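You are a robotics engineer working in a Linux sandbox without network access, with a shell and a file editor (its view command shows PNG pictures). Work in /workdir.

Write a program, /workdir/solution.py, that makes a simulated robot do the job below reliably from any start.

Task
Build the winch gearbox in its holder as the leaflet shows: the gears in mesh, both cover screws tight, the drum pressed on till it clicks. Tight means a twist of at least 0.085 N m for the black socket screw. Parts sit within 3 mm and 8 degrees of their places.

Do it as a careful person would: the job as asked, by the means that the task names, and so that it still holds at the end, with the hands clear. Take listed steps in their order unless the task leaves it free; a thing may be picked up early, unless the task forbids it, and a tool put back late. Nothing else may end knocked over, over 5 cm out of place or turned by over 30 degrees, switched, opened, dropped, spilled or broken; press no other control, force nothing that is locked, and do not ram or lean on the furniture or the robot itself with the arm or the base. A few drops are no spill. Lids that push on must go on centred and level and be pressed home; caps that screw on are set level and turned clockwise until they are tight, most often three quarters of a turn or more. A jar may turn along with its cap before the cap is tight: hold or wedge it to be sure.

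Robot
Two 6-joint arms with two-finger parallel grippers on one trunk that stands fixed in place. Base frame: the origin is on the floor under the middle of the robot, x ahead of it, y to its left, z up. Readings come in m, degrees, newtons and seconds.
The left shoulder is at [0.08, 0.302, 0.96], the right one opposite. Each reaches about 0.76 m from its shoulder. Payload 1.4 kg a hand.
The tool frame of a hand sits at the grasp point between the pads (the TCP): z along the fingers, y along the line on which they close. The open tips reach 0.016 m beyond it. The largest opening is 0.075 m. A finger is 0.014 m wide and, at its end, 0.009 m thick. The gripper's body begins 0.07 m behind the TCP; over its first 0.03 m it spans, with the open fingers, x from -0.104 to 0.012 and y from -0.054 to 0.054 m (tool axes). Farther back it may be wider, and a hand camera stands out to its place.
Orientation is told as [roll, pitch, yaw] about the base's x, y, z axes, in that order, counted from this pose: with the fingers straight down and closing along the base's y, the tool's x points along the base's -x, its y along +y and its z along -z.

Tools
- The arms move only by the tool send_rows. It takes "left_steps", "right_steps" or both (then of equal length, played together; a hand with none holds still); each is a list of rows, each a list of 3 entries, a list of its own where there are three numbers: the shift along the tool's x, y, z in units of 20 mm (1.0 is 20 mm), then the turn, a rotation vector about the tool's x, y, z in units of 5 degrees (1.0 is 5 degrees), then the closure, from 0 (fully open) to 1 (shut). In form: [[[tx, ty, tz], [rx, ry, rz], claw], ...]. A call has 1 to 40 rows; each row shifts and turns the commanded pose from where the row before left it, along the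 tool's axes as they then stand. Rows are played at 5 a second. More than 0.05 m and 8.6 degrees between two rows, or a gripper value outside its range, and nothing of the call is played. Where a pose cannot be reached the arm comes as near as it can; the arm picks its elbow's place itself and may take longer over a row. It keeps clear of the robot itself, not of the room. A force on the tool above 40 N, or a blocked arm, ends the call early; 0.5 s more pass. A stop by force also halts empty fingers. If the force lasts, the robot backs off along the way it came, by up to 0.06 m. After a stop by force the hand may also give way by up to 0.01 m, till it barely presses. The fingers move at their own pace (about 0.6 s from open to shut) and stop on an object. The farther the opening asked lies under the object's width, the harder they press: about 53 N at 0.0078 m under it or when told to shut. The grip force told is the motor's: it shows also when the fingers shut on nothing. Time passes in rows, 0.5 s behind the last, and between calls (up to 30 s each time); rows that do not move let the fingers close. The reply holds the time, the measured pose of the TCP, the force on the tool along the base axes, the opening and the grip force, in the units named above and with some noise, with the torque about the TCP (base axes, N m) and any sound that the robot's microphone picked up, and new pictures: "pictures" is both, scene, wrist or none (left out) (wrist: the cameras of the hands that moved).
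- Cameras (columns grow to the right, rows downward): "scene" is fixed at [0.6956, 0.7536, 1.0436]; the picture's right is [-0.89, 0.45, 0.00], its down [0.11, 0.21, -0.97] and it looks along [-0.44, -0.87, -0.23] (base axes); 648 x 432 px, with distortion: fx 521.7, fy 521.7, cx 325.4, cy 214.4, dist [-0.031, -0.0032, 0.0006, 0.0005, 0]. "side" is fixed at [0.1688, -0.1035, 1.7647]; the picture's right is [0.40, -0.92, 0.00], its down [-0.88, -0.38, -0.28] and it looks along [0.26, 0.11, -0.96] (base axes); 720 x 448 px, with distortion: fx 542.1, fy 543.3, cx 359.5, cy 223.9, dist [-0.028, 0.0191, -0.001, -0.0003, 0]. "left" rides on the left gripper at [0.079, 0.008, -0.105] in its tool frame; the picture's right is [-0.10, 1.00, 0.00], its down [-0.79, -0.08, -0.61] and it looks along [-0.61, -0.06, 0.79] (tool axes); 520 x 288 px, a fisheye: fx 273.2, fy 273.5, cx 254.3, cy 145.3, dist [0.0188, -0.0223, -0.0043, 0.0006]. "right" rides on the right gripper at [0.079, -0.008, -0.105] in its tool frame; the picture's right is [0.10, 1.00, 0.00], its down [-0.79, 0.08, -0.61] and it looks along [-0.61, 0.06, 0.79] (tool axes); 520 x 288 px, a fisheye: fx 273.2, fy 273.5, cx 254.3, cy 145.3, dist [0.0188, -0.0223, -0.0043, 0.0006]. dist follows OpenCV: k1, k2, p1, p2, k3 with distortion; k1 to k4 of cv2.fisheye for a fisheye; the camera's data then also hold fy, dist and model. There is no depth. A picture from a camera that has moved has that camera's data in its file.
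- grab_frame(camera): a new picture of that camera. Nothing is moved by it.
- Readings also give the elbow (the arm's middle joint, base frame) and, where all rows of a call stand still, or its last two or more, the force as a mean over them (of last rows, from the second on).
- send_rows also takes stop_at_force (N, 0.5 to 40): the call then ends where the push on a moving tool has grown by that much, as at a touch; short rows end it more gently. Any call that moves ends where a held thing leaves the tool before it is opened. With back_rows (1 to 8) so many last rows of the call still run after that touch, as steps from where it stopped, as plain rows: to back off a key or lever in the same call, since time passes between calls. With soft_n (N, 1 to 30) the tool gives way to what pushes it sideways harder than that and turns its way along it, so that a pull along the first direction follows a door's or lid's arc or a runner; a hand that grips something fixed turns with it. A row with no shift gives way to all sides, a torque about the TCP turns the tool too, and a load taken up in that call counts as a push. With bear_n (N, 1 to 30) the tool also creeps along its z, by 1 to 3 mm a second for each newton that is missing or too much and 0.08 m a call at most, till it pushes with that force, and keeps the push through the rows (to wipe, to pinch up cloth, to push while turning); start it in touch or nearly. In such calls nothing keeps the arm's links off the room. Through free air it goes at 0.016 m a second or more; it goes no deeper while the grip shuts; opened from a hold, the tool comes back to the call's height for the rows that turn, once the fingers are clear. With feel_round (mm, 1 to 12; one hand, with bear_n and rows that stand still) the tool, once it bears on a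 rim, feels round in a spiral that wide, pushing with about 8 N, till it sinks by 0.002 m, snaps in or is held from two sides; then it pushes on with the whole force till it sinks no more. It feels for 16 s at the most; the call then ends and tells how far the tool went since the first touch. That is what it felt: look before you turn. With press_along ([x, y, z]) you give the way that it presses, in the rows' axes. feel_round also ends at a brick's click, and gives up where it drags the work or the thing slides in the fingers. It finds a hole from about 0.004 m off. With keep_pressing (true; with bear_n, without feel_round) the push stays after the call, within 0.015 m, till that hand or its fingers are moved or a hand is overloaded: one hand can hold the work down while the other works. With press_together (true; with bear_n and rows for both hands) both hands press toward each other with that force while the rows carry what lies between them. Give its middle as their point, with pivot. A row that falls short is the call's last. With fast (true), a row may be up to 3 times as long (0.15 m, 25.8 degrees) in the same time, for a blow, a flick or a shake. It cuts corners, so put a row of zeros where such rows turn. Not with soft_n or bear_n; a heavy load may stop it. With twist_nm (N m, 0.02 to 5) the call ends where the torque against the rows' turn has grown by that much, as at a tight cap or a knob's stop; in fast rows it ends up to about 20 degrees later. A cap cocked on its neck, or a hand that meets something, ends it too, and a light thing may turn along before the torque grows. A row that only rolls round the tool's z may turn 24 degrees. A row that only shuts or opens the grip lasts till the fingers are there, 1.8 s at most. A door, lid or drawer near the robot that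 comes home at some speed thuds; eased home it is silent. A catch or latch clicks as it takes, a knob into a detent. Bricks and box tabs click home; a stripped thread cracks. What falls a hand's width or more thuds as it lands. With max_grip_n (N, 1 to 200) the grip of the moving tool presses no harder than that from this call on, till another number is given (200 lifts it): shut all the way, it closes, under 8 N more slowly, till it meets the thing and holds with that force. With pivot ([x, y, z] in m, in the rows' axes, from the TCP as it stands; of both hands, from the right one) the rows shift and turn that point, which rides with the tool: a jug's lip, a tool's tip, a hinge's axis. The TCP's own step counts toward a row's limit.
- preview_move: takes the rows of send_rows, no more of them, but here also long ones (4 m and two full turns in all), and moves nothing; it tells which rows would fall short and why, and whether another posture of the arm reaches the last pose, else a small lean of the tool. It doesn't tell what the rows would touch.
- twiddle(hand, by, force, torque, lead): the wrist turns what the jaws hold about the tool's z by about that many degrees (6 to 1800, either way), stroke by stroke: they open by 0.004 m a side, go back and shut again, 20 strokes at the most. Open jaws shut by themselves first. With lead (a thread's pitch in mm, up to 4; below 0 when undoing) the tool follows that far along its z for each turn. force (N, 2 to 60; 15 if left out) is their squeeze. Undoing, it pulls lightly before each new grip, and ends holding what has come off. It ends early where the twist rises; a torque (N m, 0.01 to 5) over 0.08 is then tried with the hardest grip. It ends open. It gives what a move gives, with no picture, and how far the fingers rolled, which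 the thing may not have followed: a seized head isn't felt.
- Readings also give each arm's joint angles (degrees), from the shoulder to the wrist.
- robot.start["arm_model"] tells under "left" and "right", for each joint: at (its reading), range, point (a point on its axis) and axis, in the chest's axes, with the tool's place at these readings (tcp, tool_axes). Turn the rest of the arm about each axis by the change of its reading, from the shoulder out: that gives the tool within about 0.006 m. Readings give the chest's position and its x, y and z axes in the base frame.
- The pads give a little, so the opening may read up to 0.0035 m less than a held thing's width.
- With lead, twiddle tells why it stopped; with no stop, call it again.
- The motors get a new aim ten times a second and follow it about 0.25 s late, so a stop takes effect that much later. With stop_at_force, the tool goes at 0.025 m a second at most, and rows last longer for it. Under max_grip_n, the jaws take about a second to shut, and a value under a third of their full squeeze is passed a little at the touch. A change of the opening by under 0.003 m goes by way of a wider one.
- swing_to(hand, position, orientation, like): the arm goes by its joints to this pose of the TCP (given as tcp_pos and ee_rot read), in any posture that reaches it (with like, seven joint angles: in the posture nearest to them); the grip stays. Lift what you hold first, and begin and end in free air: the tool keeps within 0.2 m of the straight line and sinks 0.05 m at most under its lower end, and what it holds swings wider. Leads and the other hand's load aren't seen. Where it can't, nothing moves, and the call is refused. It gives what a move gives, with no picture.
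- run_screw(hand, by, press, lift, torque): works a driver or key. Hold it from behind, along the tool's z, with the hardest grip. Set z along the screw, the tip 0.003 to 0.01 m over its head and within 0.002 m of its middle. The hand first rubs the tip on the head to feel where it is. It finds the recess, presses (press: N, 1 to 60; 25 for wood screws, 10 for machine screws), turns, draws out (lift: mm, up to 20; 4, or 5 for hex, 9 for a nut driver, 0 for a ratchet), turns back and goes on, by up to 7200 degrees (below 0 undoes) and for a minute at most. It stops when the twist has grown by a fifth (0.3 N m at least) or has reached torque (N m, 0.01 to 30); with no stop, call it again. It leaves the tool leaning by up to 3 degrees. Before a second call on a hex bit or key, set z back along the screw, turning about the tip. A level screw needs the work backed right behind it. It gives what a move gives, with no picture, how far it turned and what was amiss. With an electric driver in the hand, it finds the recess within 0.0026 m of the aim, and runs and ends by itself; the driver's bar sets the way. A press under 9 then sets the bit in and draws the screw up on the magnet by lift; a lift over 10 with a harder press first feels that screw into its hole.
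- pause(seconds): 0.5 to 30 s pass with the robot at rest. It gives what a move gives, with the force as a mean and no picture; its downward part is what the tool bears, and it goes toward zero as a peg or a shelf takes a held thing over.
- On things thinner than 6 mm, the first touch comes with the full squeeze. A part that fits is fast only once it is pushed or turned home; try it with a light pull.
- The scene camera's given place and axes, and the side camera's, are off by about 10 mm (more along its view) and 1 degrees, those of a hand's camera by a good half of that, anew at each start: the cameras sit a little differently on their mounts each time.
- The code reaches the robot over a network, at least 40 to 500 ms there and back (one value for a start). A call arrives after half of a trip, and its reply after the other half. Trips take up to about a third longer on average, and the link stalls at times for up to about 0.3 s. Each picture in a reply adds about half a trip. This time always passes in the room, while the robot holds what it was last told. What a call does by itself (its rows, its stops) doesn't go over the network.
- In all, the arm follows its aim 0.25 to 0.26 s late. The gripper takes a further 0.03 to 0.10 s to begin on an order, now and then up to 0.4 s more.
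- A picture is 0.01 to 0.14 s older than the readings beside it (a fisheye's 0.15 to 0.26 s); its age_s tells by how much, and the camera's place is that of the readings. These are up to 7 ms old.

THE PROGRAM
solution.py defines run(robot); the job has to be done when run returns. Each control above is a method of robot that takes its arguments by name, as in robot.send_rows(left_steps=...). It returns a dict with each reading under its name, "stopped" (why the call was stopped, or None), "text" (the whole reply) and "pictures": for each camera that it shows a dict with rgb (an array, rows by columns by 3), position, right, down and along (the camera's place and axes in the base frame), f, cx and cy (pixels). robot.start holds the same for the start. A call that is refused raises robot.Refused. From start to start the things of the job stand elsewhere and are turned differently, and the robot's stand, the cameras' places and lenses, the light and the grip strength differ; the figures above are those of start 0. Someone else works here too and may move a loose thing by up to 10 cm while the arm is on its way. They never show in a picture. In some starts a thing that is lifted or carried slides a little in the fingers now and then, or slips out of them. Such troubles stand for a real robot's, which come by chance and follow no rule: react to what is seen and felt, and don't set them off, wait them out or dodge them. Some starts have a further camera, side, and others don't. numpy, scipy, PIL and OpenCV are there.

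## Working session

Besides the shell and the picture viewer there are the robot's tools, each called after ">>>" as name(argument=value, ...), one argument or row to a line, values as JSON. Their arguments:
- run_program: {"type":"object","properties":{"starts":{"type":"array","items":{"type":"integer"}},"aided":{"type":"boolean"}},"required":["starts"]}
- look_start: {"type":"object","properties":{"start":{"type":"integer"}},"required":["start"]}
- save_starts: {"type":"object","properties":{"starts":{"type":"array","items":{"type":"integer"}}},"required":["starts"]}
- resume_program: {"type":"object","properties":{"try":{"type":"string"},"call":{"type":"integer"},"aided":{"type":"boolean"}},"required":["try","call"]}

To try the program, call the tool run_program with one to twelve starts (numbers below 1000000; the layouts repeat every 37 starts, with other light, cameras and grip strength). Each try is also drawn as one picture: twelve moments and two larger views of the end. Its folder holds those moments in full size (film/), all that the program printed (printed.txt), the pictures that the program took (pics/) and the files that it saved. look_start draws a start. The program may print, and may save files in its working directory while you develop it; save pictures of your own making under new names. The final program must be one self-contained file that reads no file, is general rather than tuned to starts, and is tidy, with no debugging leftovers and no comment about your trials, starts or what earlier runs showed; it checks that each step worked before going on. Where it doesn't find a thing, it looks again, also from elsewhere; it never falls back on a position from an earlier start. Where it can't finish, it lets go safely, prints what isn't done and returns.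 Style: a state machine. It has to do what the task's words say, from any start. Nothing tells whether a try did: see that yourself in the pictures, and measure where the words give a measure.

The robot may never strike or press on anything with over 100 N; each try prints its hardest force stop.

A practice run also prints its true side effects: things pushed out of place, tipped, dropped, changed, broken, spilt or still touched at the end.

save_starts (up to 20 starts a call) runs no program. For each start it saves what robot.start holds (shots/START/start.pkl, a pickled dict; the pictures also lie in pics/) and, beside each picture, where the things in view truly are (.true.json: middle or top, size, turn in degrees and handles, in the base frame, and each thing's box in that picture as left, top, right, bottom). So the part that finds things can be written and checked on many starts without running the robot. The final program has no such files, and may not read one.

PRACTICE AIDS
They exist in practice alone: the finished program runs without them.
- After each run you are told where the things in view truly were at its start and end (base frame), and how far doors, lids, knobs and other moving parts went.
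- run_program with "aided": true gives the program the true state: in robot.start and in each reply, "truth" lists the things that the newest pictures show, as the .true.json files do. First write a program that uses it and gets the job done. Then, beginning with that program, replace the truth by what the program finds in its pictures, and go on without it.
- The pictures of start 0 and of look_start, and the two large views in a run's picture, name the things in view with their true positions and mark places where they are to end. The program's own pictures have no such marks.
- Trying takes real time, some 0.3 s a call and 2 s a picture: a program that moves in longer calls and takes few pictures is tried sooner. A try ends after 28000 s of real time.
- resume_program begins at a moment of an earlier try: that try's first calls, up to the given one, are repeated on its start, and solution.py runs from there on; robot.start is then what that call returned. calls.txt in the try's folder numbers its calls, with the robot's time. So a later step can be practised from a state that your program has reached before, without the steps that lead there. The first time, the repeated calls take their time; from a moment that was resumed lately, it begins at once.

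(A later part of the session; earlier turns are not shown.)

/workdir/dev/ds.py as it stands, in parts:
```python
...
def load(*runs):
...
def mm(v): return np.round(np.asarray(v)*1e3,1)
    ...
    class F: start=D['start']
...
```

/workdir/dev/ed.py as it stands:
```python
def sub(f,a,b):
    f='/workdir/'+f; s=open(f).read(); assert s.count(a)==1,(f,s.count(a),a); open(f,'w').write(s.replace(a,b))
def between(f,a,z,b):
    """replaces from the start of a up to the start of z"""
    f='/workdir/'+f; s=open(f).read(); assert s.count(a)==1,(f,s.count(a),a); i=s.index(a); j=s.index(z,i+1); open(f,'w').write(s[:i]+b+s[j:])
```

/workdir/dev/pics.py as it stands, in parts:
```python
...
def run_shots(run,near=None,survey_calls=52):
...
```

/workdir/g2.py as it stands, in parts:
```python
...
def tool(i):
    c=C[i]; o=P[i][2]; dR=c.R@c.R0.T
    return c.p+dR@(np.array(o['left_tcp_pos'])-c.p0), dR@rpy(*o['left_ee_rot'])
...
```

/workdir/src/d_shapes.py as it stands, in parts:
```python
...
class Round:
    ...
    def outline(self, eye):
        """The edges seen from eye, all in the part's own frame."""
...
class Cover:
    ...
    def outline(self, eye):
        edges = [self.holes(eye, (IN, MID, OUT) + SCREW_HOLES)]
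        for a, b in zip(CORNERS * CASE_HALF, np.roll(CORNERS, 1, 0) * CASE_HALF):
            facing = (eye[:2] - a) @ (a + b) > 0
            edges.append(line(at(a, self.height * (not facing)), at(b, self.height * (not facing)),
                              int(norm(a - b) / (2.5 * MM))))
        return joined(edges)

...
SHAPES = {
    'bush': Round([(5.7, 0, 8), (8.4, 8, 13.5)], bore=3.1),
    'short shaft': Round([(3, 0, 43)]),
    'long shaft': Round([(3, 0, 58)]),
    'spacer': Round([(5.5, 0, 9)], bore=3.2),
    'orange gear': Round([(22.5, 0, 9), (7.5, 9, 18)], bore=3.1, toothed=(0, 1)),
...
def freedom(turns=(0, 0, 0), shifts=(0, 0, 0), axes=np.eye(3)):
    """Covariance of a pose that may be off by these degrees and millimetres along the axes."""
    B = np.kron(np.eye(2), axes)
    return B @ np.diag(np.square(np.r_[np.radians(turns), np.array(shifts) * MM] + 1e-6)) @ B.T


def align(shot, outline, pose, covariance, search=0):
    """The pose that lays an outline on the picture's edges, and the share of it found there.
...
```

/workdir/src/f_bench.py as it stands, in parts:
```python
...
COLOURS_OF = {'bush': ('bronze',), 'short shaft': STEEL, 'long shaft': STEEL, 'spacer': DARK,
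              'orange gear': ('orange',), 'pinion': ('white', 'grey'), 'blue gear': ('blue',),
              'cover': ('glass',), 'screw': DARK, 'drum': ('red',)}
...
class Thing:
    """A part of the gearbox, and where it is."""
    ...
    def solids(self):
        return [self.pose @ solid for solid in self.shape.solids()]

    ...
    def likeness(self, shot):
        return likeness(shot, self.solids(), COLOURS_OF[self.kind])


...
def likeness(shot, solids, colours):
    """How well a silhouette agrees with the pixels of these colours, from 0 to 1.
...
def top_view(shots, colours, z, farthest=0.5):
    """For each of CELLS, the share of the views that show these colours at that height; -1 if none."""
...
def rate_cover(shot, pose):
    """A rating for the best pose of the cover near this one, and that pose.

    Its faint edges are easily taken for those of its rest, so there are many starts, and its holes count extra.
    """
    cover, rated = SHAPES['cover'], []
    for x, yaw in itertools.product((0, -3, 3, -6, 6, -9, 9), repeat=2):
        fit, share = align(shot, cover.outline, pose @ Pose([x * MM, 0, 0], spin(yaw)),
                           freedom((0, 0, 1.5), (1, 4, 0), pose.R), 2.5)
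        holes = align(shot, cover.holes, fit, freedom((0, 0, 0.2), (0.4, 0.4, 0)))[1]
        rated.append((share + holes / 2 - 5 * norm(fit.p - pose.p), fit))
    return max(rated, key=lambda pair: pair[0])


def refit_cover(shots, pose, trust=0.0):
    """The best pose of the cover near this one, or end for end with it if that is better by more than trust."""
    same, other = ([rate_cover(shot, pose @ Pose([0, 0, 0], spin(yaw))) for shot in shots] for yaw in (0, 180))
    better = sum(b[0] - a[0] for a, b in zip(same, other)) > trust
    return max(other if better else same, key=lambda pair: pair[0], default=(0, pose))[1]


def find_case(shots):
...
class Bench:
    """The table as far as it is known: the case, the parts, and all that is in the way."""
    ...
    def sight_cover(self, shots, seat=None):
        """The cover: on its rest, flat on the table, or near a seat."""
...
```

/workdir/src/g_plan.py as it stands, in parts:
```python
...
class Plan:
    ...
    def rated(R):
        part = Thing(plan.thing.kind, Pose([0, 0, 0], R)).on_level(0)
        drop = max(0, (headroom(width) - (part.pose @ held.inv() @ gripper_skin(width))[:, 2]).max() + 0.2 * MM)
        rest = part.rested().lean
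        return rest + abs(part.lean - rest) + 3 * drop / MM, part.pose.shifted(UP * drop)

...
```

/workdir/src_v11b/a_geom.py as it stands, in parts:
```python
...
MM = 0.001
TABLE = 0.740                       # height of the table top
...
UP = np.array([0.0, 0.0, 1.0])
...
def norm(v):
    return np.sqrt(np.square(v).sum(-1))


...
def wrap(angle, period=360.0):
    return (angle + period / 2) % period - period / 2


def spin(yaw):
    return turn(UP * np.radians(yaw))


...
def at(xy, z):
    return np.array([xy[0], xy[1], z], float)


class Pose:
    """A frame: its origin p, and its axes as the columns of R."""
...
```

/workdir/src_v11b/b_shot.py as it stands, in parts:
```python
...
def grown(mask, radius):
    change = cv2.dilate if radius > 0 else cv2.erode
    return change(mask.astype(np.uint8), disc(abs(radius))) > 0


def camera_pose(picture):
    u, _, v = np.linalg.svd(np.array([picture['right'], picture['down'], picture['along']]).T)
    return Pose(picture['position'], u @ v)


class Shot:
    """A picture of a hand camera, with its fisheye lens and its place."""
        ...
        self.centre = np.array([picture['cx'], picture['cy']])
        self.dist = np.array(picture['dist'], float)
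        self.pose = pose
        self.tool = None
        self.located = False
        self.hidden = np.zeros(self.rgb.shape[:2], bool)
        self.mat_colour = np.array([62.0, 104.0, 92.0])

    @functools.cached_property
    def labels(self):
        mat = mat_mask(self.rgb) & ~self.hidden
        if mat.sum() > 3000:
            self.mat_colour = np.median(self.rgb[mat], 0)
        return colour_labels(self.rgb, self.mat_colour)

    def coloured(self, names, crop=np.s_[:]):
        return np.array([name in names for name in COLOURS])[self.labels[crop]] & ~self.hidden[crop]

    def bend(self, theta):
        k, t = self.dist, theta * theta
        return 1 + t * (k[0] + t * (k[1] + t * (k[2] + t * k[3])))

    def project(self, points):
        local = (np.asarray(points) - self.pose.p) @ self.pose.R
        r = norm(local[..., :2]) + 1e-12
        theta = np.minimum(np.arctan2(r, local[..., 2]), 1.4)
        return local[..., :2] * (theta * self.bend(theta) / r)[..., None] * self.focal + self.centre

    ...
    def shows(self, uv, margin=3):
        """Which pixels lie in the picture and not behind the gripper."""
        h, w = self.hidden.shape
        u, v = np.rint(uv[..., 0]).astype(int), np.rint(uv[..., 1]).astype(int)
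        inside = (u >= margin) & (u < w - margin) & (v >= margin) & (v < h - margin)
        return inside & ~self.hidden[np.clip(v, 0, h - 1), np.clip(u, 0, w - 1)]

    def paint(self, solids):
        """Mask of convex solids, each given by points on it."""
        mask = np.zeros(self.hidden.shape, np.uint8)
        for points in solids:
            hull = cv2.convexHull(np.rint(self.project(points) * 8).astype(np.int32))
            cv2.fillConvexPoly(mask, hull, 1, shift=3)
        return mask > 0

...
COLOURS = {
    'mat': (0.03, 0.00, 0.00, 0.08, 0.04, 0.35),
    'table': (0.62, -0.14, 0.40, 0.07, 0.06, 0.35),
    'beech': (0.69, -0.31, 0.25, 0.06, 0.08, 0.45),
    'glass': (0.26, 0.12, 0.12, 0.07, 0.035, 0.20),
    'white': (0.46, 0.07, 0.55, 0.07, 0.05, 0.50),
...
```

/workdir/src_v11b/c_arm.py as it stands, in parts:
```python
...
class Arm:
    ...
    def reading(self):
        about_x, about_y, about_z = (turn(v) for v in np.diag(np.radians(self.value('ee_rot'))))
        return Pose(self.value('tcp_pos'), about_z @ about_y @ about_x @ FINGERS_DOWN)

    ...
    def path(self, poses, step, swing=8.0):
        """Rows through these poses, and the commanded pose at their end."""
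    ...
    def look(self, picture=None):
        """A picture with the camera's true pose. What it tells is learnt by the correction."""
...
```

View /tmp/a.png

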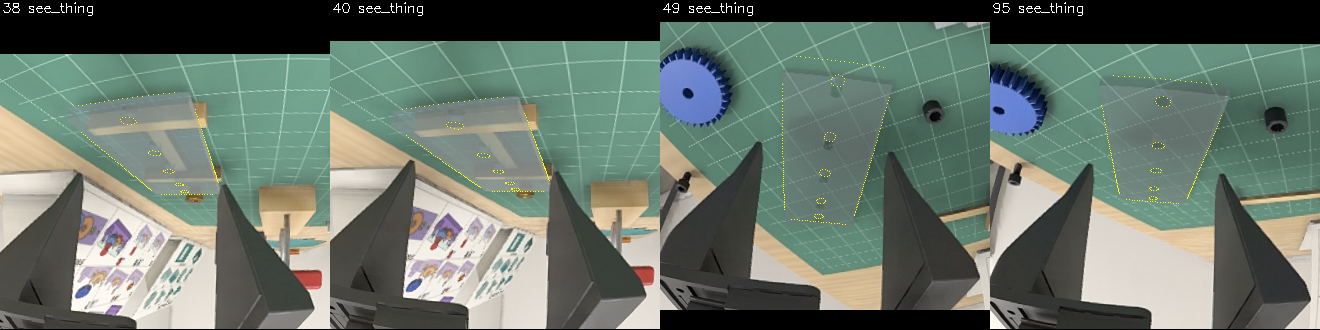

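```bash
cd /workdir; grep -n "glass" src/*.py; sed -n 1,135p src/b_shot.py; sed -n 103,112p src/f_bench.py; cat dev/ds.py | head -60; cat dev/t_cov2.py
```

```text
src/b_shot.py:117:    'glass': (0.26, 0.12, 0.12, 0.07, 0.035, 0.20),
src/f_bench.py:8:STEEL = ('grey', 'white', 'black', 'glass')
src/f_bench.py:11:              'cover': ('glass',), 'screw': DARK, 'drum': ('red',)}
src/f_bench.py:360:            pose, merit = find_slab(top_view(shots, ('glass',), TABLE + z + 4 * MM), CASE_HALF)
src/f_bench.py:470:        groups = [(thing.solids(), ('grey', 'white', 'glass') if thing.kind == 'cover' else
# --------------------------------------------------------------------------
# Pictures
# --------------------------------------------------------------------------

def sample(image, uv):
    return cv2.remap(image, uv[..., 0].astype(np.float32), uv[..., 1].astype(np.float32),
                     cv2.INTER_CUBIC, borderMode=cv2.BORDER_REPLICATE)


def disc(radius):
    return cv2.getStructuringElement(cv2.MORPH_ELLIPSE, (2 * radius + 1,) * 2)


def grown(mask, radius):
    change = cv2.dilate if radius > 0 else cv2.erode
    return change(mask.astype(np.uint8), disc(abs(radius))) > 0


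def camera_pose(picture):
    u, _, v = np.linalg.svd(np.array([picture['right'], picture['down'], picture['along']]).T)
    return Pose(picture['position'], u @ v)


class Shot:
    """A picture of a hand camera, with its fisheye lens and its place."""

    def __init__(self, picture, pose):
        self.rgb = picture['rgb'].astype(np.float32)
        self.focal = np.array([picture['f'], picture.get('fy', picture['f'])])
        self.centre = np.array([picture['cx'], picture['cy']])
        self.dist = np.array(picture['dist'], float)
        self.pose = pose
        self.tool = None
        self.located = False
        self.hidden = np.zeros(self.rgb.shape[:2], bool)
        self.mat_colour = np.array([62.0, 104.0, 92.0])

    def labels(self):
        mat = mat_mask(self.rgb) & ~self.hidden
        if mat.sum() > 3000:
            self.mat_colour = np.median(self.rgb[mat], 0)
        return colour_labels(self.rgb, self.mat_colour)

    def coloured(self, names, crop=np.s_[:]):
        return np.array([name in names for name in COLOURS])[self.labels[crop]] & ~self.hidden[crop]

    def bend(self, theta):
        k, t = self.dist, theta * theta
        return 1 + t * (k[0] + t * (k[1] + t * (k[2] + t * k[3])))

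    def project(self, points):
        local = (np.asarray(points) - self.pose.p) @ self.pose.R
        r = norm(local[..., :2]) + 1e-12
        theta = np.minimum(np.arctan2(r, local[..., 2]), 1.4)
        return local[..., :2] * (theta * self.bend(theta) / r)[..., None] * self.focal + self.centre

    def rays(self, uv):
        """Directions in the camera's own axes."""
        m = (np.asarray(uv, float) - self.centre) / self.focal
        theta = r = norm(m) + 1e-12
        for _ in range(6):
            theta = r / self.bend(theta)
        return np.concatenate([m * (np.sin(theta) / r)[..., None], np.cos(theta)[..., None]], -1)

    def on_level(self, uv, z):
        d = self.rays(uv) @ self.pose.R.T
        return self.pose.p + d * ((z - self.pose.p[2]) / np.minimum(d[..., 2], -0.02))[..., None]

    def shows(self, uv, margin=3):
        """Which pixels lie in the picture and not behind the gripper."""
        h, w = self.hidden.shape
        u, v = np.rint(uv[..., 0]).astype(int), np.rint(uv[..., 1]).astype(int)
        inside = (u >= margin) & (u < w - margin) & (v >= margin) & (v < h - margin)
        return inside & ~self.hidden[np.clip(v, 0, h - 1), np.clip(u, 0, w - 1)]

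    def paint(self, solids):
        """Mask of convex solids, each given by points on it."""
        mask = np.zeros(self.hidden.shape, np.uint8)
        for points in solids:
            hull = cv2.convexHull(np.rint(self.project(points) * 8).astype(np.int32))
            cv2.fillConvexPoly(mask, hull, 1, shift=3)
        return mask > 0

    def across(self, points, tangents):
        """Pixels of points on edges, and the directions across those edges."""
        uv = self.project(points)
        along = unit(self.project(points + tangents * 1e-4) - uv)
        return uv, np.c_[along[:, 1], -along[:, 0]]

    def edges(self, uv, normals, reach, image=None, sign=0):
        """Offset along each normal to the clearest edge within reach, and its contrast."""
        image = self.rgb if image is None else image
        t = np.arange(-reach - 1, reach + 1.01, 0.5)
        line = uv[:, None] + normals[:, None] * t[None, :, None]
        aside = np.c_[-normals[:, 1], normals[:, 0]][:, None]
        strip = sum(sample(image, line + aside * a) for a in (-0.8, 0, 0.8)) / 3
        step = (strip[:, 2:] - strip[:, :-2]).reshape(len(uv), len(t) - 2, -1)
        size = norm(step) * (step.sum(2) * np.reshape(sign, (-1, 1)) >= 0)
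        i = np.argmax(size[:, 1:-1] * np.exp(-(t[2:-2] / reach) ** 2 / 2), 1) + 1
        a, b, c = (size[np.arange(len(i)), i + k] for k in (-1, 0, 1))
        peak = np.clip((a - c) / np.minimum(a - 2 * b + c, -1e-6), -1, 1) / 4
        return t[1:-1][i] + peak, b * (b >= a) * (b >= c)


def mat_mask(rgb):
    r, g, b = cv2.split(cv2.GaussianBlur(rgb, (0, 0), 1.0) + 2)
    return (g > 1.15 * r) & (g > 0.93 * b) & (g > 30) & (b > 0.55 * g)


# Colours relative to the mat's: log of red over green, log of blue over green, log of the
# brightness; then how much each of these varies.
COLOURS = {
    'mat': (0.03, 0.00, 0.00, 0.08, 0.04, 0.35),
    'table': (0.62, -0.14, 0.40, 0.07, 0.06, 0.35),
    'beech': (0.69, -0.31, 0.25, 0.06, 0.08, 0.45),
    'glass': (0.26, 0.12, 0.12, 0.07, 0.035, 0.20),
    'white': (0.46, 0.07, 0.55, 0.07, 0.05, 0.50),
    'grey': (0.46, 0.17, -0.25, 0.07, 0.06, 0.25),
    'black': (0.30, 0.12, -1.30, 0.25, 0.15, 0.42),
    'bronze': (0.75, -0.70, -0.10, 0.13, 0.28, 0.60),
    'orange': (1.07, -0.60, 0.00, 0.12, 0.25, 0.50),
    'red': (1.45, 0.07, -0.10, 0.20, 0.10, 0.50),
    'blue': (0.05, 0.80, 0.00, 0.14, 0.15, 0.50),
    'purple': (0.69, 0.66, 0.30, 0.10, 0.17, 0.45),
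    'dusk': (0.60, 0.55, -1.10, 0.10, 0.20, 0.35),
}


def colour_labels(rgb, mat_colour):
    """For each pixel, the number of the likeliest of COLOURS. The darker half of a black thing's blur is black."""
    r, g, b = cv2.split(np.log((cv2.GaussianBlur(rgb, (0, 0), 0.7) + 3) / np.float32(mat_colour + 3)))
    features = (r - g, b - g, (r + g + b) / 3)
    costs = [sum(((f - c[k]) / c[k + 3]) ** 2 + 2 * np.log(c[k + 3]) for k, f in enumerate(features))
             for c in COLOURS.values()]
    found = own | (inside & shot.coloured(STEEL, crop))
    offset = np.mean(np.nonzero(found), 1) - np.mean(np.nonzero(inside), 1)
    score = (found & inside).sum() / (found | inside).sum() * min(1, 1.6 * own[inside].mean())
    return score, inside.sum(), inside.sum() / whole.sum(), offset[::-1]


def agreement(shots, solids, colours):
    """The likeness in the two best of the pictures that show the solids large enough."""
    scores = [score * min(1, pixels / 60) for score, pixels, *_ in (likeness(s, solids, colours) for s in shots)]
    return np.mean(sorted(scores)[-2:])
from lib import *
NAMES={'bush':'bush','short shaft':'short steel','long shaft':'long steel','spacer':'spacer','orange gear':'orange','pinion':'pinion','blue gear':'blue','cover':'gearbox cover','screw':'socket screw','drum':'drum','case':'gearbox case'}
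def load(*runs):
    out=[]
    for run in runs:
        D=pickle.load(open(f'/workdir/v/ds_{run}.pkl','rb')); S=[]
        for d in D['shots']:
            s=Shot.__new__(Shot); s.__dict__=dict(d); s.rgb=d['rgb'].astype(np.float32); s.hidden=np.unpackbits(d['hidden']).reshape(288,520)>0; s.mat_colour=np.array([62.,104,92]); s.run=run
            for k in ('pose','tool','thing','held','case'): setattr(s,k,d[k] and Pose(*d[k]))
            s.step=d['step'] and Step(*(('fit',)+tuple(d['step']))[-5:]); S.append(s)
        c0=[np.array(t['centre'])-s.case.p for s in S for t in s.truth or [] if 'gearbox case' in t['name'] and s.case]
        shift=at(np.mean(c0[:12],0),0)
        for s in S: s.shift=shift
        out+=S
    return out
def true_of(s,kind,near):
    c=[t for t in s.truth or [] if NAMES[kind] in t['name']]
    if not c: return None
    t=min(c,key=lambda t:norm(np.array(t['centre'])-s.shift-near))
    return np.array(t['centre'])-s.shift-UP*(SHAPES[kind].height/2), t['tilt']
def mm(v): return np.round(np.asarray(v)*1e3,1)
def load_bench(name):
    D=pickle.load(open(f'/workdir/v/bench_{name}.pkl','rb')); B=Bench(); Q=lambda p: p and Pose(*p)
    B.loose,B.fitted=([Thing(k,Q(p)) for k,p in D[n]] for n in ('loose','fitted'))
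    B.case,B.block,B.rest=Q(D['case']),Q(D['block']),Q(D['rest']); B.ground,B.mat,B.bare=D['ground'],D['mat'],D['bare']; B.table=grown(grown(B.bare,25),-25)&(B.ground==0)
    class F: start=D['start']
    A=[]
    for h,m,t in D['arms']:
        a=Arm(F,h); a.mount=Q(m); a.correction.terms=t; A.append(a)
    S=[]
    for d in D['shots']:
        s=Shot.__new__(Shot); s.__dict__=dict(d); s.rgb=d['rgb'].astype(np.float32); s.hidden=np.unpackbits(d['hidden']).reshape(288,520)>0
        s.pose,s.tool=Q(d['pose']),Q(d['tool']); S.append(s)
    return B,A,S
def load_survey(run):
    D=pickle.load(open(f'/workdir/v/sv_{run}.pkl','rb')); S=[]; case=Pose(*D['case'])
    for d in D['shots']:
        s=Shot.__new__(Shot); s.__dict__=dict(d); s.rgb=d['rgb'].astype(np.float32); s.hidden=np.unpackbits(d['hidden']).reshape(288,520)>0; s.mat_colour=np.array([62.,104,92])
        s.pose,s.tool=Pose(*d['pose']),Pose(*d['tool']); S.append(s)
    T=[dict(t) for t in D['truth'] if 'centre' in t]; shift=at([np.array(t['centre']) for t in T if 'gearbox case' in t['name']][0]-case.p,0)
    for t in T: t['centre']=np.array(t['centre'])-shift
    return S,case,T
import sys,glob,os,time; sys.path.insert(0,'/workdir/dev')
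from ds import *
C=SHAPES['cover']; HALF=Pose([0,0,0],spin(180))
def un(d):
    s=Shot.__new__(Shot); s.__dict__=dict(d); s.rgb=d['rgb'].astype(np.float32); s.hidden=np.unpackbits(d['hidden']).reshape(288,520)>0; s.mat_colour=np.array([62.,104,92]); s.pose,s.tool=Pose(*d['pose']),Pose(*d['tool']); return s
def A(s,p): return align(s,C.holes,p,freedom((0,0,.2),(.4,.4,0)))[1]
cases=[]
if sys.argv[1]=='cv':
  for f in sorted(glob.glob('v/cv_*.pkl')):
    D=pickle.load(open(f,'rb')); cases+=[(f[5:-4],un(d),Pose(*D['cover']),None) for d in D['close'][:1]]
  runs=['ds_028_start29','ds_031_start2','ds_032_start1','ds_033_start42']
else: runs=[f[2:-4] for f in sorted(glob.glob('v/ds_*.pkl')) if f[5:8]>'033' or f[5:-4] in ('033_start46','033_start50')]
for run in runs:
    run=run[3:]
    try: S=load(run)
    except Exception as e: continue
    for s in [s for s in S if s.kind=='cover' and s.who[0] in('approach',) and s.thing and not s.held and abs(s.thing.p[2]-TABLE-REST_TOP)<.002][:1]:
        t=true_of(s,'cover',s.thing.p); cases.append((run,s,s.thing,t and t[0]))
rng=np.random.default_rng(0)
def see(s,p):
    q=refit_cover([s],p,.1); q,sh=align(s,C.outline,q,freedom((0,0,2),(2.5,2.5,0))); return q,sh,Thing('cover',q).likeness(s)[0]
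for run,s,p,t in cases:
    t0=time.time(); b,sb,cb=see(s,p); dt=time.time()-t0; ref=t if t is not None else p.p
    o=f'{run:14s} {mm((b.p-ref)[:2])} {wrap(b.yaw-p.yaw):.1f} {dt:.1f}s s{sb:.2f} c{cb:.2f} h{A(s,b):.2f} |'
    c,sc,cc=see(s,p@HALF); o+=f' rev {"OK" if abs(wrap(c.yaw-b.yaw))<3 and norm(c.p-b.p)<.002 else "BAD"} |'
    for r in (15,25):
        a=rng.uniform(0,6.3); q=b@Pose([r*MM*np.cos(a),r*MM*np.sin(a),0],spin(rng.uniform(-10,10))); c,sc,cc=see(s,q)
        d,sd=align(s,C.outline,q,freedom((0,0,2),(2.5,2.5,0)))
        o+=f' {norm(c.p-b.p)*1e3:.0f}mm s{sc:.2f} c{cc:.2f} h{A(s,c):.2f} (old {sd+Thing("cover",d).likeness(s)[0]:.2f})'
    print(o,flush=True)
```

```bash
cd /workdir; grep -n "'mat'" src/*.py; sed -n 135,140p src/b_shot.py; grep -n "^def top_view" -A22 src/*.py; grep -n "^def find_slab" -A20 src/*.py; cat > dev/x_cov.py <<'E'
# re-derive located shots from dev logs, keep those that show the cover
import sys,glob; sys.path.insert(0,'/workdir/dev')
from ds import *
def recs(run):
    for fn in sorted(glob.glob(f'/workdir/runs/{run}/log*.pkl')):
        f=open(fn,'rb')
        while True:
            try: yield pickle.load(f)
            except EOFError: break
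out=[]
for run in sys.argv[1:]:
    n=-1; T=None
    for name,k,o in recs(run):
        n+=1
        c=[t for t in o.get('truth') or [] if 'gearbox cover' in t['name']]
        if not c or name=='start' or not o.get('pictures') or c[0]['centre'][2]>.76: continue
        h,p=next(iter(o['pictures'].items())); s=Shot(p,camera_pose(p)); t=c[0]
        pose=Pose(np.array(t['centre'])-UP*.003,spin(t['yaw']+90))
        inner=np.array([[x*.012,y*.045,.006] for x in(-1,1) for y in(-1,1)]); uv=s.project(pose@inner)
        if (uv<8).any() or (uv[:,0]>512).any() or (uv[:,1]>200).any() or norm(s.pose.p-pose.p)>.3: continue
        m=s.paint([pose@inner]); lab=s.labels
        r,g,b=cv2.split(np.log((cv2.GaussianBlur(s.rgb,(0,0),.7)+3)/np.float32(s.mat_colour+3))); F=np.stack([r-g,b-g,(r+g+b)/3],-1)
        m&=F[...,2]>-.6; mat=(lab==0)&~grown(m,40)
        print(run[4:],n,'mat ' if t['centre'][2]<.748 else 'rest',np.median(F[m],0).round(2),F[m].std(0).round(2),'glass',round((lab[m]==3).mean(),2),'matl',round((lab[m]==0).mean(),2),'| mat p90',np.percentile(F[mat],90,axis=0).round(2)) if t['centre'][2]<.748 else None
E
timeout 120 python3 dev/x_cov.py 046_start78 046_start77 046_start22 046_start96 | head -70
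```

```text
src/b_shot.py:114:    'mat': (0.03, 0.00, 0.00, 0.08, 0.04, 0.35),
src/b_shot.py:138:    labels[dark & grown(labels == black, 2) & np.isin(list(COLOURS), ('mat', 'table', 'beech'))[labels]] = black
src/f_bench.py:378:                                   (('mat',), ('table', 'beech'), DARK, ('white',)))
             for c in COLOURS.values()]
    labels, black, light = np.argmin(costs, 0).astype(np.uint8), list(COLOURS).index('black'), np.exp(features[2])
    dark = light < 0.6 * cv2.erode(light, disc(3)) + 0.4 * cv2.dilate(light, disc(3))
    labels[dark & grown(labels == black, 2) & np.isin(list(COLOURS), ('mat', 'table', 'beech'))[labels]] = black
    return labels

src/f_bench.py:181:def top_view(shots, colours, z, farthest=0.5):
src/f_bench.py-182-    """For each of CELLS, the share of the views that show these colours at that height; -1 if none."""
src/f_bench.py-183-    votes, total = np.zeros((2,) + CELLS.shape[:2], np.float32)
src/f_bench.py-184-    for shot in shots:
src/f_bench.py-185-        way = CELLS + (UP * z - shot.pose.p)
src/f_bench.py-186-        near = (norm(way) < farthest) & (way @ shot.pose.R[:, 2] > 0.5 * norm(way))
src/f_bench.py-187-        uv = shot.project(way[near] + shot.pose.p)
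src/f_bench.py-188-        seen = shot.shows(uv)
src/f_bench.py-189-        near[near] = seen
src/f_bench.py-190-        u, v = np.rint(uv[seen]).astype(int).T
src/f_bench.py-191-        weight = norm(way[near]) ** -3
src/f_bench.py-192-        votes[near] += weight * shot.coloured(colours)[v, u]
src/f_bench.py-193-        total[near] += weight
src/f_bench.py-194-    return np.where(total > 0, votes / (total + 1e-9), -1)
src/f_bench.py-195-
src/f_bench.py-196-
src/f_bench.py-197-def find_slab(view, half):
src/f_bench.py-198-    """The level frame of the rectangle that stands out best in a top view, and how well."""
src/f_bench.py-199-    reach = int((norm(half) + 0.012) / CELL)
src/f_bench.py-200-    spots = np.dstack(np.meshgrid(*[np.arange(-reach, reach + 1) * CELL] * 2, indexing='ij'))
src/f_bench.py-201-    best = Pose([0, 0, TABLE]), 0.0
src/f_bench.py-202-    for yaw in range(-90, 90, 3):
src/f_bench.py-203-        beyond = (abs(spots @ spin(yaw)[:2, :2]) - half).max(2)
src/f_bench.py:197:def find_slab(view, half):
src/f_bench.py-198-    """The level frame of the rectangle that stands out best in a top view, and how well."""
src/f_bench.py-199-    reach = int((norm(half) + 0.012) / CELL)
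src/f_bench.py-200-    spots = np.dstack(np.meshgrid(*[np.arange(-reach, reach + 1) * CELL] * 2, indexing='ij'))
src/f_bench.py-201-    best = Pose([0, 0, TABLE]), 0.0
src/f_bench.py-202-    for yaw in range(-90, 90, 3):
src/f_bench.py-203-        beyond = (abs(spots @ spin(yaw)[:2, :2]) - half).max(2)
src/f_bench.py-204-        inside, around = beyond < 0, (beyond > 0) & (beyond < 0.01)
src/f_bench.py-205-        merit = cv2.filter2D(np.maximum(view, 0), -1, np.float32(inside / inside.sum() - around / around.sum()))
src/f_bench.py-206-        if merit.max() > best[1]:
src/f_bench.py-207-            best = Pose(at(CELLS[np.unravel_index(merit.argmax(), merit.shape)], TABLE), spin(yaw)), merit.max()
src/f_bench.py-208-    return best
src/f_bench.py-209-
src/f_bench.py-210-
src/f_bench.py-211-def nearest_views(shots, points):
src/f_bench.py-212-    """The two pictures that show the points best."""
src/f_bench.py-213-    rated = [(shot.shows(shot.project(points)).mean(), norm(shot.pose.p - points.mean(0)), shot) for shot in shots]
src/f_bench.py-214-    return [shot for share, _, shot in sorted(rated, key=lambda r: r[1] / (r[0] ** 2 + 1e-6))[:2] if share > 0.5]
src/f_bench.py-215-
src/f_bench.py-216-
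src/f_bench.py-217-def fit_slab(shots, outline, pose, turns=(0, 180)):
start78 49 mat  [ 0.18  0.08 -0.03] [0.03 0.01 0.06] glass 0.9 matl 0.1 | mat p90 [ 0.01 -0.01  0.13]
start78 52 mat  [0.14 0.06 0.06] [0.01 0.01 0.04] glass 0.3 matl 0.7 | mat p90 [ 0.05 -0.01  0.11]
start78 54 mat  [0.1  0.05 0.01] [0.02 0.01 0.04] glass 0.01 matl 0.99 | mat p90 [-0.01 -0.03  0.11]
start78 56 mat  [0.14 0.07 0.02] [0.02 0.01 0.05] glass 0.66 matl 0.34 | mat p90 [ 0.02 -0.01  0.11]
start78 58 mat  [ 0.16  0.08 -0.03] [0.01 0.01 0.04] glass 1.0 matl 0.0 | mat p90 [0.03 0.   0.11]
start78 74 mat  [0.13 0.05 0.04] [0.02 0.01 0.04] glass 0.02 matl 0.98 | mat p90 [ 0.01 -0.03  0.11]
start78 95 mat  [ 0.18  0.07 -0.03] [0.03 0.01 0.07] glass 0.75 matl 0.25 | mat p90 [ 0.   -0.02  0.13]
start78 98 mat  [0.13 0.06 0.06] [0.01 0.01 0.04] glass 0.16 matl 0.84 | mat p90 [ 0.03 -0.01  0.11]
start78 100 mat  [0.11 0.05 0.  ] [0.02 0.01 0.04] glass 0.03 matl 0.97 | mat p90 [-0.01 -0.03  0.11]
start78 102 mat  [0.14 0.06 0.03] [0.03 0.01 0.05] glass 0.43 matl 0.57 | mat p90 [ 0.02 -0.02  0.11]
start78 104 mat  [0.14 0.07 0.02] [0.01 0.01 0.04] glass 0.58 matl 0.42 | mat p90 [ 0.03 -0.01  0.08]
start78 106 mat  [0.15 0.06 0.03] [0.05 0.01 0.15] glass 0.76 matl 0.19 | mat p90 [ 0.05 -0.01  0.11]
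start78 110 mat  [0.14 0.06 0.06] [0.03 0.01 0.08] glass 0.5 matl 0.5 | mat p90 [ 0.02 -0.02  0.11]
start77 49 mat  [0.08 0.03 0.04] [0.02 0.01 0.05] glass 0.0 matl 1.0 | mat p90 [-0.04 -0.04  0.14]
start77 51 mat  [0.09 0.05 0.03] [0.02 0.01 0.05] glass 0.02 matl 0.98 | mat p90 [-0.03 -0.03  0.14]
start77 54 mat  [0.1  0.05 0.03] [0.02 0.01 0.05] glass 0.03 matl 0.97 | mat p90 [-0.02 -0.03  0.14]
start22 60 mat  [0.14 0.06 0.02] [0.03 0.02 0.07] glass 0.61 matl 0.39 | mat p90 [ 0.01 -0.02  0.16]
start22 62 mat  [0.11 0.06 0.08] [0.03 0.01 0.07] glass 0.17 matl 0.83 | mat p90 [ 0.01 -0.02  0.09]
start22 67 mat  [0.14 0.07 0.02] [0.03 0.02 0.08] glass 0.63 matl 0.37 | mat p90 [ 0.   -0.01  0.16]
start22 69 mat  [0.14 0.07 0.01] [0.03 0.02 0.07] glass 0.62 matl 0.38 | mat p90 [-0.   -0.01  0.16]
start22 72 mat  [ 0.16  0.08 -0.02] [0.03 0.02 0.07] glass 0.91 matl 0.09 | mat p90 [ 0.01 -0.01  0.16]
start96 75 mat  [0.15 0.06 0.03] [0.03 0.01 0.07] glass 0.62 matl 0.38 | mat p90 [ 0.02 -0.02  0.1 ]
start96 77 mat  [0.15 0.06 0.07] [0.04 0.01 0.11] glass 0.76 matl 0.23 | mat p90 [ 0.03 -0.01  0.11]
start96 80 mat  [0.15 0.06 0.03] [0.03 0.01 0.07] glass 0.74 matl 0.26 | mat p90 [ 0.02 -0.01  0.11]
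start96 82 mat  [0.16 0.07 0.02] [0.03 0.01 0.06] glass 0.84 matl 0.16 | mat p90 [ 0.02 -0.01  0.12]
start96 85 mat  [ 0.16  0.07 -0.01] [0.03 0.01 0.06] glass 0.85 matl 0.15 | mat p90 [ 0.01 -0.01  0.12]
```

```bash
cd /workdir; rm -rf src_v12a; cp -r src src_v12a; python3 - <<'E'
import sys; sys.path.insert(0,'/workdir/dev')
from ed import *
sub('src/b_shot.py', '''    def coloured(self, names, crop=np.s_[:]):
        return np.array([name in names for name in COLOURS])[self.labels[crop]] & ~self.hidden[crop]
''', '''    @functools.cached_property
    def veiled(self):
        """Where the mat is less green than elsewhere, as it is under clear plastic."""
        r, g, b = cv2.split(np.log(cv2.medianBlur(self.rgb, 5) + 3))
        tint, mat = r + 2 * b - 3 * g, self.coloured(('mat',))
        return mat & (tint > np.percentile(tint[mat], 30) + 0.15) if mat.any() else mat

    def coloured(self, names, crop=np.s_[:]):
        mask = np.array([name in names for name in COLOURS])[self.labels[crop]]
        return (mask | self.veiled[crop] if 'veiled' in names else mask) & ~self.hidden[crop]
''')
sub('src/f_bench.py', "'cover': ('glass',),", "'cover': ('glass', 'veiled'),")
sub('src/f_bench.py', "top_view(shots, ('glass',), TABLE", "top_view(shots, COLOURS_OF['cover'], TABLE")
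between('src/f_bench.py', "    cover, rated = SHAPES['cover'], []", "def refit_cover", '''    def rated(start):
        fit, share = align(shot, cover.outline, start, freedom((0, 0, 1.5), (1, 4, 0), pose.R), 2.5)
        holes = align(shot, cover.holes, fit, freedom((0, 0, 0.2), (0.4, 0.4, 0)))[1]
        return share + holes / 2 - 5 * norm(fit.p - pose.p), fit

    cover, starts = SHAPES['cover'], itertools.product((0, -3, 3, -6, 6, -9, 9), repeat=2)
    across = max((rated(pose @ Pose([x * MM, 0, 0], spin(yaw))) for x, yaw in starts), key=lambda pair: pair[0])
    along = [rated(across[1] @ Pose([0, y * MM, 0])) for y in (-3, 3, -6, 6)]
    return max([across] + along, key=lambda pair: pair[0])


''')
E
awk 'length>120{print FILENAME": "FNR" "length}' src/*.py; cat dev/lib.py | head -12
cat > dev/t_cov4.py <<'E'
import sys,time; sys.path.insert(0,'/workdir/dev')
from pics import *
C=SHAPES['cover']; ims=[]
def recs(run):
    for fn in sorted(glob.glob(f'/workdir/runs/{run}/log*.pkl')):
        f=open(fn,'rb')
        while True:
            try: yield pickle.load(f)
            except EOFError: break
for run in sys.argv[1:]:
    rs=sorted(glob.glob(f'/workdir/runs/{run}/pics/*_right.png')); last=int(os.path.basename(rs[7])[:3])
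    arms,case,S,fs=run_shots(run,survey_calls=last+1); shift=None; keep=[]
    for n,(name,k,o) in enumerate(recs(run)):
        for t in o.get('truth') or []:
            if 'gearbox case' in t['name'] and shift is None: shift=at(np.array(t['centre'])-find_case(S).p,0)
        c=[t for t in o.get('truth') or [] if 'gearbox cover' in t['name']]
        if not c or name=='start' or not o.get('pictures') or c[0]['centre'][2]>.748 or abs(c[0]['centre'][2]-.743)>.001: continue
        h,p=next(iter(o['pictures'].items())); a=arms[h]; a.reply=o; s=a.look(dict(p,read=a.reading())); t=c[0]
        pose=Pose(at(np.array(t['centre'])-shift,TABLE),spin(t['yaw']+90)); s.n=n
        if s.shows(s.project(pose@C.outline(UP)[0])).mean()<.5: continue
        keep.append(s); th=Thing('cover',pose)
        q=refit_cover([s],pose@Pose([.003,-.006,0],spin(3)),.1) if norm((s.tool.p-pose.p)[:2])<.04 else None
        print(run[4:],n,f'old {likeness(s,th.solids(),("glass",))[0]:.2f} new {th.likeness(s)[0]:.2f} away',*[f'{Thing("cover",pose@Pose(d)).likeness(s)[0]:.2f}' for d in ([.03,0,0],[-.03,0,0],[.07,0,0],[0,.05,0])], q and (mm((q.p-pose.p)[:2]),round(wrap(q.yaw-pose.yaw))),flush=True)
        if len(keep) in(1,2,4): im=s.rgb.astype(np.uint8); im[s.coloured(('glass',))]=(255,0,255); im[s.coloured(('veiled',))]=(255,255,0); ims.append(im)
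    for k in range(0,min(len(keep)-1,6),2):
        B=Bench(); B.case=case; B.rest=Pose(at((.6,0),TABLE)); f=B.sight_cover(keep[k:k+2]); print('   sight',[s.n for s in keep[k:k+2]],f and (mm(f[0].pose.p-pose.p),round(wrap(f[0].pose.yaw-pose.yaw))),flush=True)
while len(ims)%3: ims.append(ims[0]*0)
cv2.imwrite(f'/tmp/c_{sys.argv[1]}.png',np.vstack([np.hstack(ims[k:k+3]) for k in range(0,len(ims),3)])[...,::-1])
E
export OMP_NUM_THREADS=1; (timeout 150 python3 dev/t_cov4.py 046_start78 046_start77 > /tmp/o1 2>&1 &  timeout 150 python3 dev/t_cov4.py 046_start22 046_start96 > /tmp/o2 2>&1; wait); cat /tmp/o1 /tmp/o2
```

```text
import glob,pickle,sys
_src=''.join(open(f).read() for f in sorted(glob.glob('/workdir/src/*.py')))
exec(compile(_src,'src','exec'))
np.set_printoptions(precision=4,suppress=True,linewidth=200)
def sv(f,im): cv2.imwrite(f,np.clip(im,0,255).astype(np.uint8)[...,::-1] if im.ndim==3 else im)
class Fake: pass
def replay(*fs):
    """shots of experiment logs"""
    arms=None; out=[]
    for f in fs:
        L=pickle.load(open(f,'rb'))
        if arms is None:
start78 49 old 0.22 new 0.97 away 0.45 0.47 0.00 0.75 (array([-0.1, -0.5]), 0)
start78 52 old 0.08 new 0.95 away 0.34 0.56 0.00 0.70 None
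start78 54 old 0.01 new 0.96 away 0.38 0.41 0.00 0.77 None
start78 56 old 0.20 new 0.96 away 0.39 0.39 0.00 0.73 None
start78 58 old 0.86 new 0.97 away 0.31 0.54 0.00 0.64 None
start78 60 old 0.01 new 0.94 away 0.80 0.46 0.00 0.68 (array([-0.4, -0.3]), 0)
start78 62 old 0.00 new 0.96 away 0.40 0.31 0.00 0.79 (array([-0.2, -0.3]), 0)
start78 66 old 0.81 new 0.96 away 0.59 0.35 0.00 0.81 None
start78 68 old 0.84 new 0.92 away 0.47 0.21 0.00 0.65 None
start78 72 old 0.87 new 0.95 away 0.28 0.49 0.00 0.63 None
start78 74 old 0.00 new 0.97 away 0.33 0.51 0.00 0.69 None
start78 76 old 0.82 new 0.97 away 0.26 0.00 0.00 0.84 None
start78 79 old 0.90 new 0.94 away 0.37 0.00 0.00 0.74 None
start78 81 old 0.85 new 0.91 away 0.41 0.31 0.00 0.64 None
start78 83 old 0.76 new 0.87 away 0.67 0.25 0.00 0.58 None
start78 95 old 0.35 new 0.97 away 0.40 0.42 0.00 0.76 (array([-0.2, -0.5]), 0)
start78 98 old 0.08 new 0.95 away 0.34 0.56 0.00 0.70 (array([-0.3, -0.4]), 0)
start78 100 old 0.03 new 0.97 away 0.38 0.41 0.00 0.77 None
start78 102 old 0.15 new 0.96 away 0.38 0.39 0.00 0.73 None
start78 104 old 0.60 new 0.96 away 0.32 0.59 0.00 0.52 None
start78 106 old 0.69 new 0.98 away 0.43 0.31 0.00 0.78 None
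start78 108 old 0.03 new 0.95 away 0.42 0.31 0.00 0.79 (array([-0.2, -0.3]), 0)
start78 110 old 0.69 new 0.97 away 0.36 0.47 0.00 0.72 (array([-0.3, -0.2]), 0)
   sight [49, 52] (array([-0.1, -0.5, -0. ]), 0)
   sight [54, 56] (array([-0.3, -0.3, -0. ]), 0)
   sight [58, 60] (array([-0.2, -0. , -0. ]), 0)
start77 49 old 0.00 new 0.96 away 0.53 0.47 0.10 0.76 (array([-0.4, -0.1]), 0)
start77 51 old 0.01 new 0.96 away 0.58 0.52 0.11 0.77 (array([-0.5, -0.1]), 0)
start77 54 old 0.05 new 0.97 away 0.61 0.54 0.11 0.79 (array([-0.2,  0. ]), 0)
   sight [49, 51] (array([ 0.5, -0. , -0. ]), 0)
start22 60 old 0.73 new 0.96 away 0.45 0.41 0.00 0.78 (array([-0.3, -0.5]), 0)
start22 62 old 0.16 new 0.94 away 0.46 0.39 0.00 0.68 (array([-0.6, -0.6]), 0)
start22 64 old 0.05 new 0.97 away 0.35 0.35 0.00 0.74 (array([-0.6, -0.8]), 0)
start22 67 old 0.12 new 0.96 away 0.43 0.44 0.00 0.78 (array([-0.3, -0.5]), 0)
start22 69 old 0.71 new 0.95 away 0.46 0.45 0.00 0.79 (array([-0.3, -0.4]), 0)
start22 72 old 0.76 new 0.95 away 0.50 0.50 0.00 0.80 (array([-0.6, -0.9]), 0)
   sight [60, 62] (array([-1.4, -1.5, -0. ]), 0)
   sight [64, 67] (array([-1.3, -1.6, -0. ]), 0)
   sight [69, 72] (array([-1.3, -1.5, -0. ]), 0)
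start96 75 old 0.75 new 0.94 away 0.46 0.36 0.00 0.70 (array([-0.4, -0. ]), 0)
start96 77 old 0.85 new 0.96 away 0.35 0.35 0.00 0.75 (array([-0.4, -0.1]), 0)
start96 80 old 0.95 new 0.96 away 0.43 0.45 0.00 0.79 (array([-0.3, -0.1]), 0)
start96 82 old 0.88 new 0.96 away 0.46 0.47 0.00 0.79 (array([-0.2,  0.1]), 0)
start96 85 old 0.94 new 0.96 away 0.52 0.51 0.00 0.80 (array([ 0.1, -0.4]), 0)
   sight [75, 77] (array([-0.4, -1. , -0. ]), 0)
   sight [80, 82] (array([-0.3, -1.1, -0. ]), 0)
```

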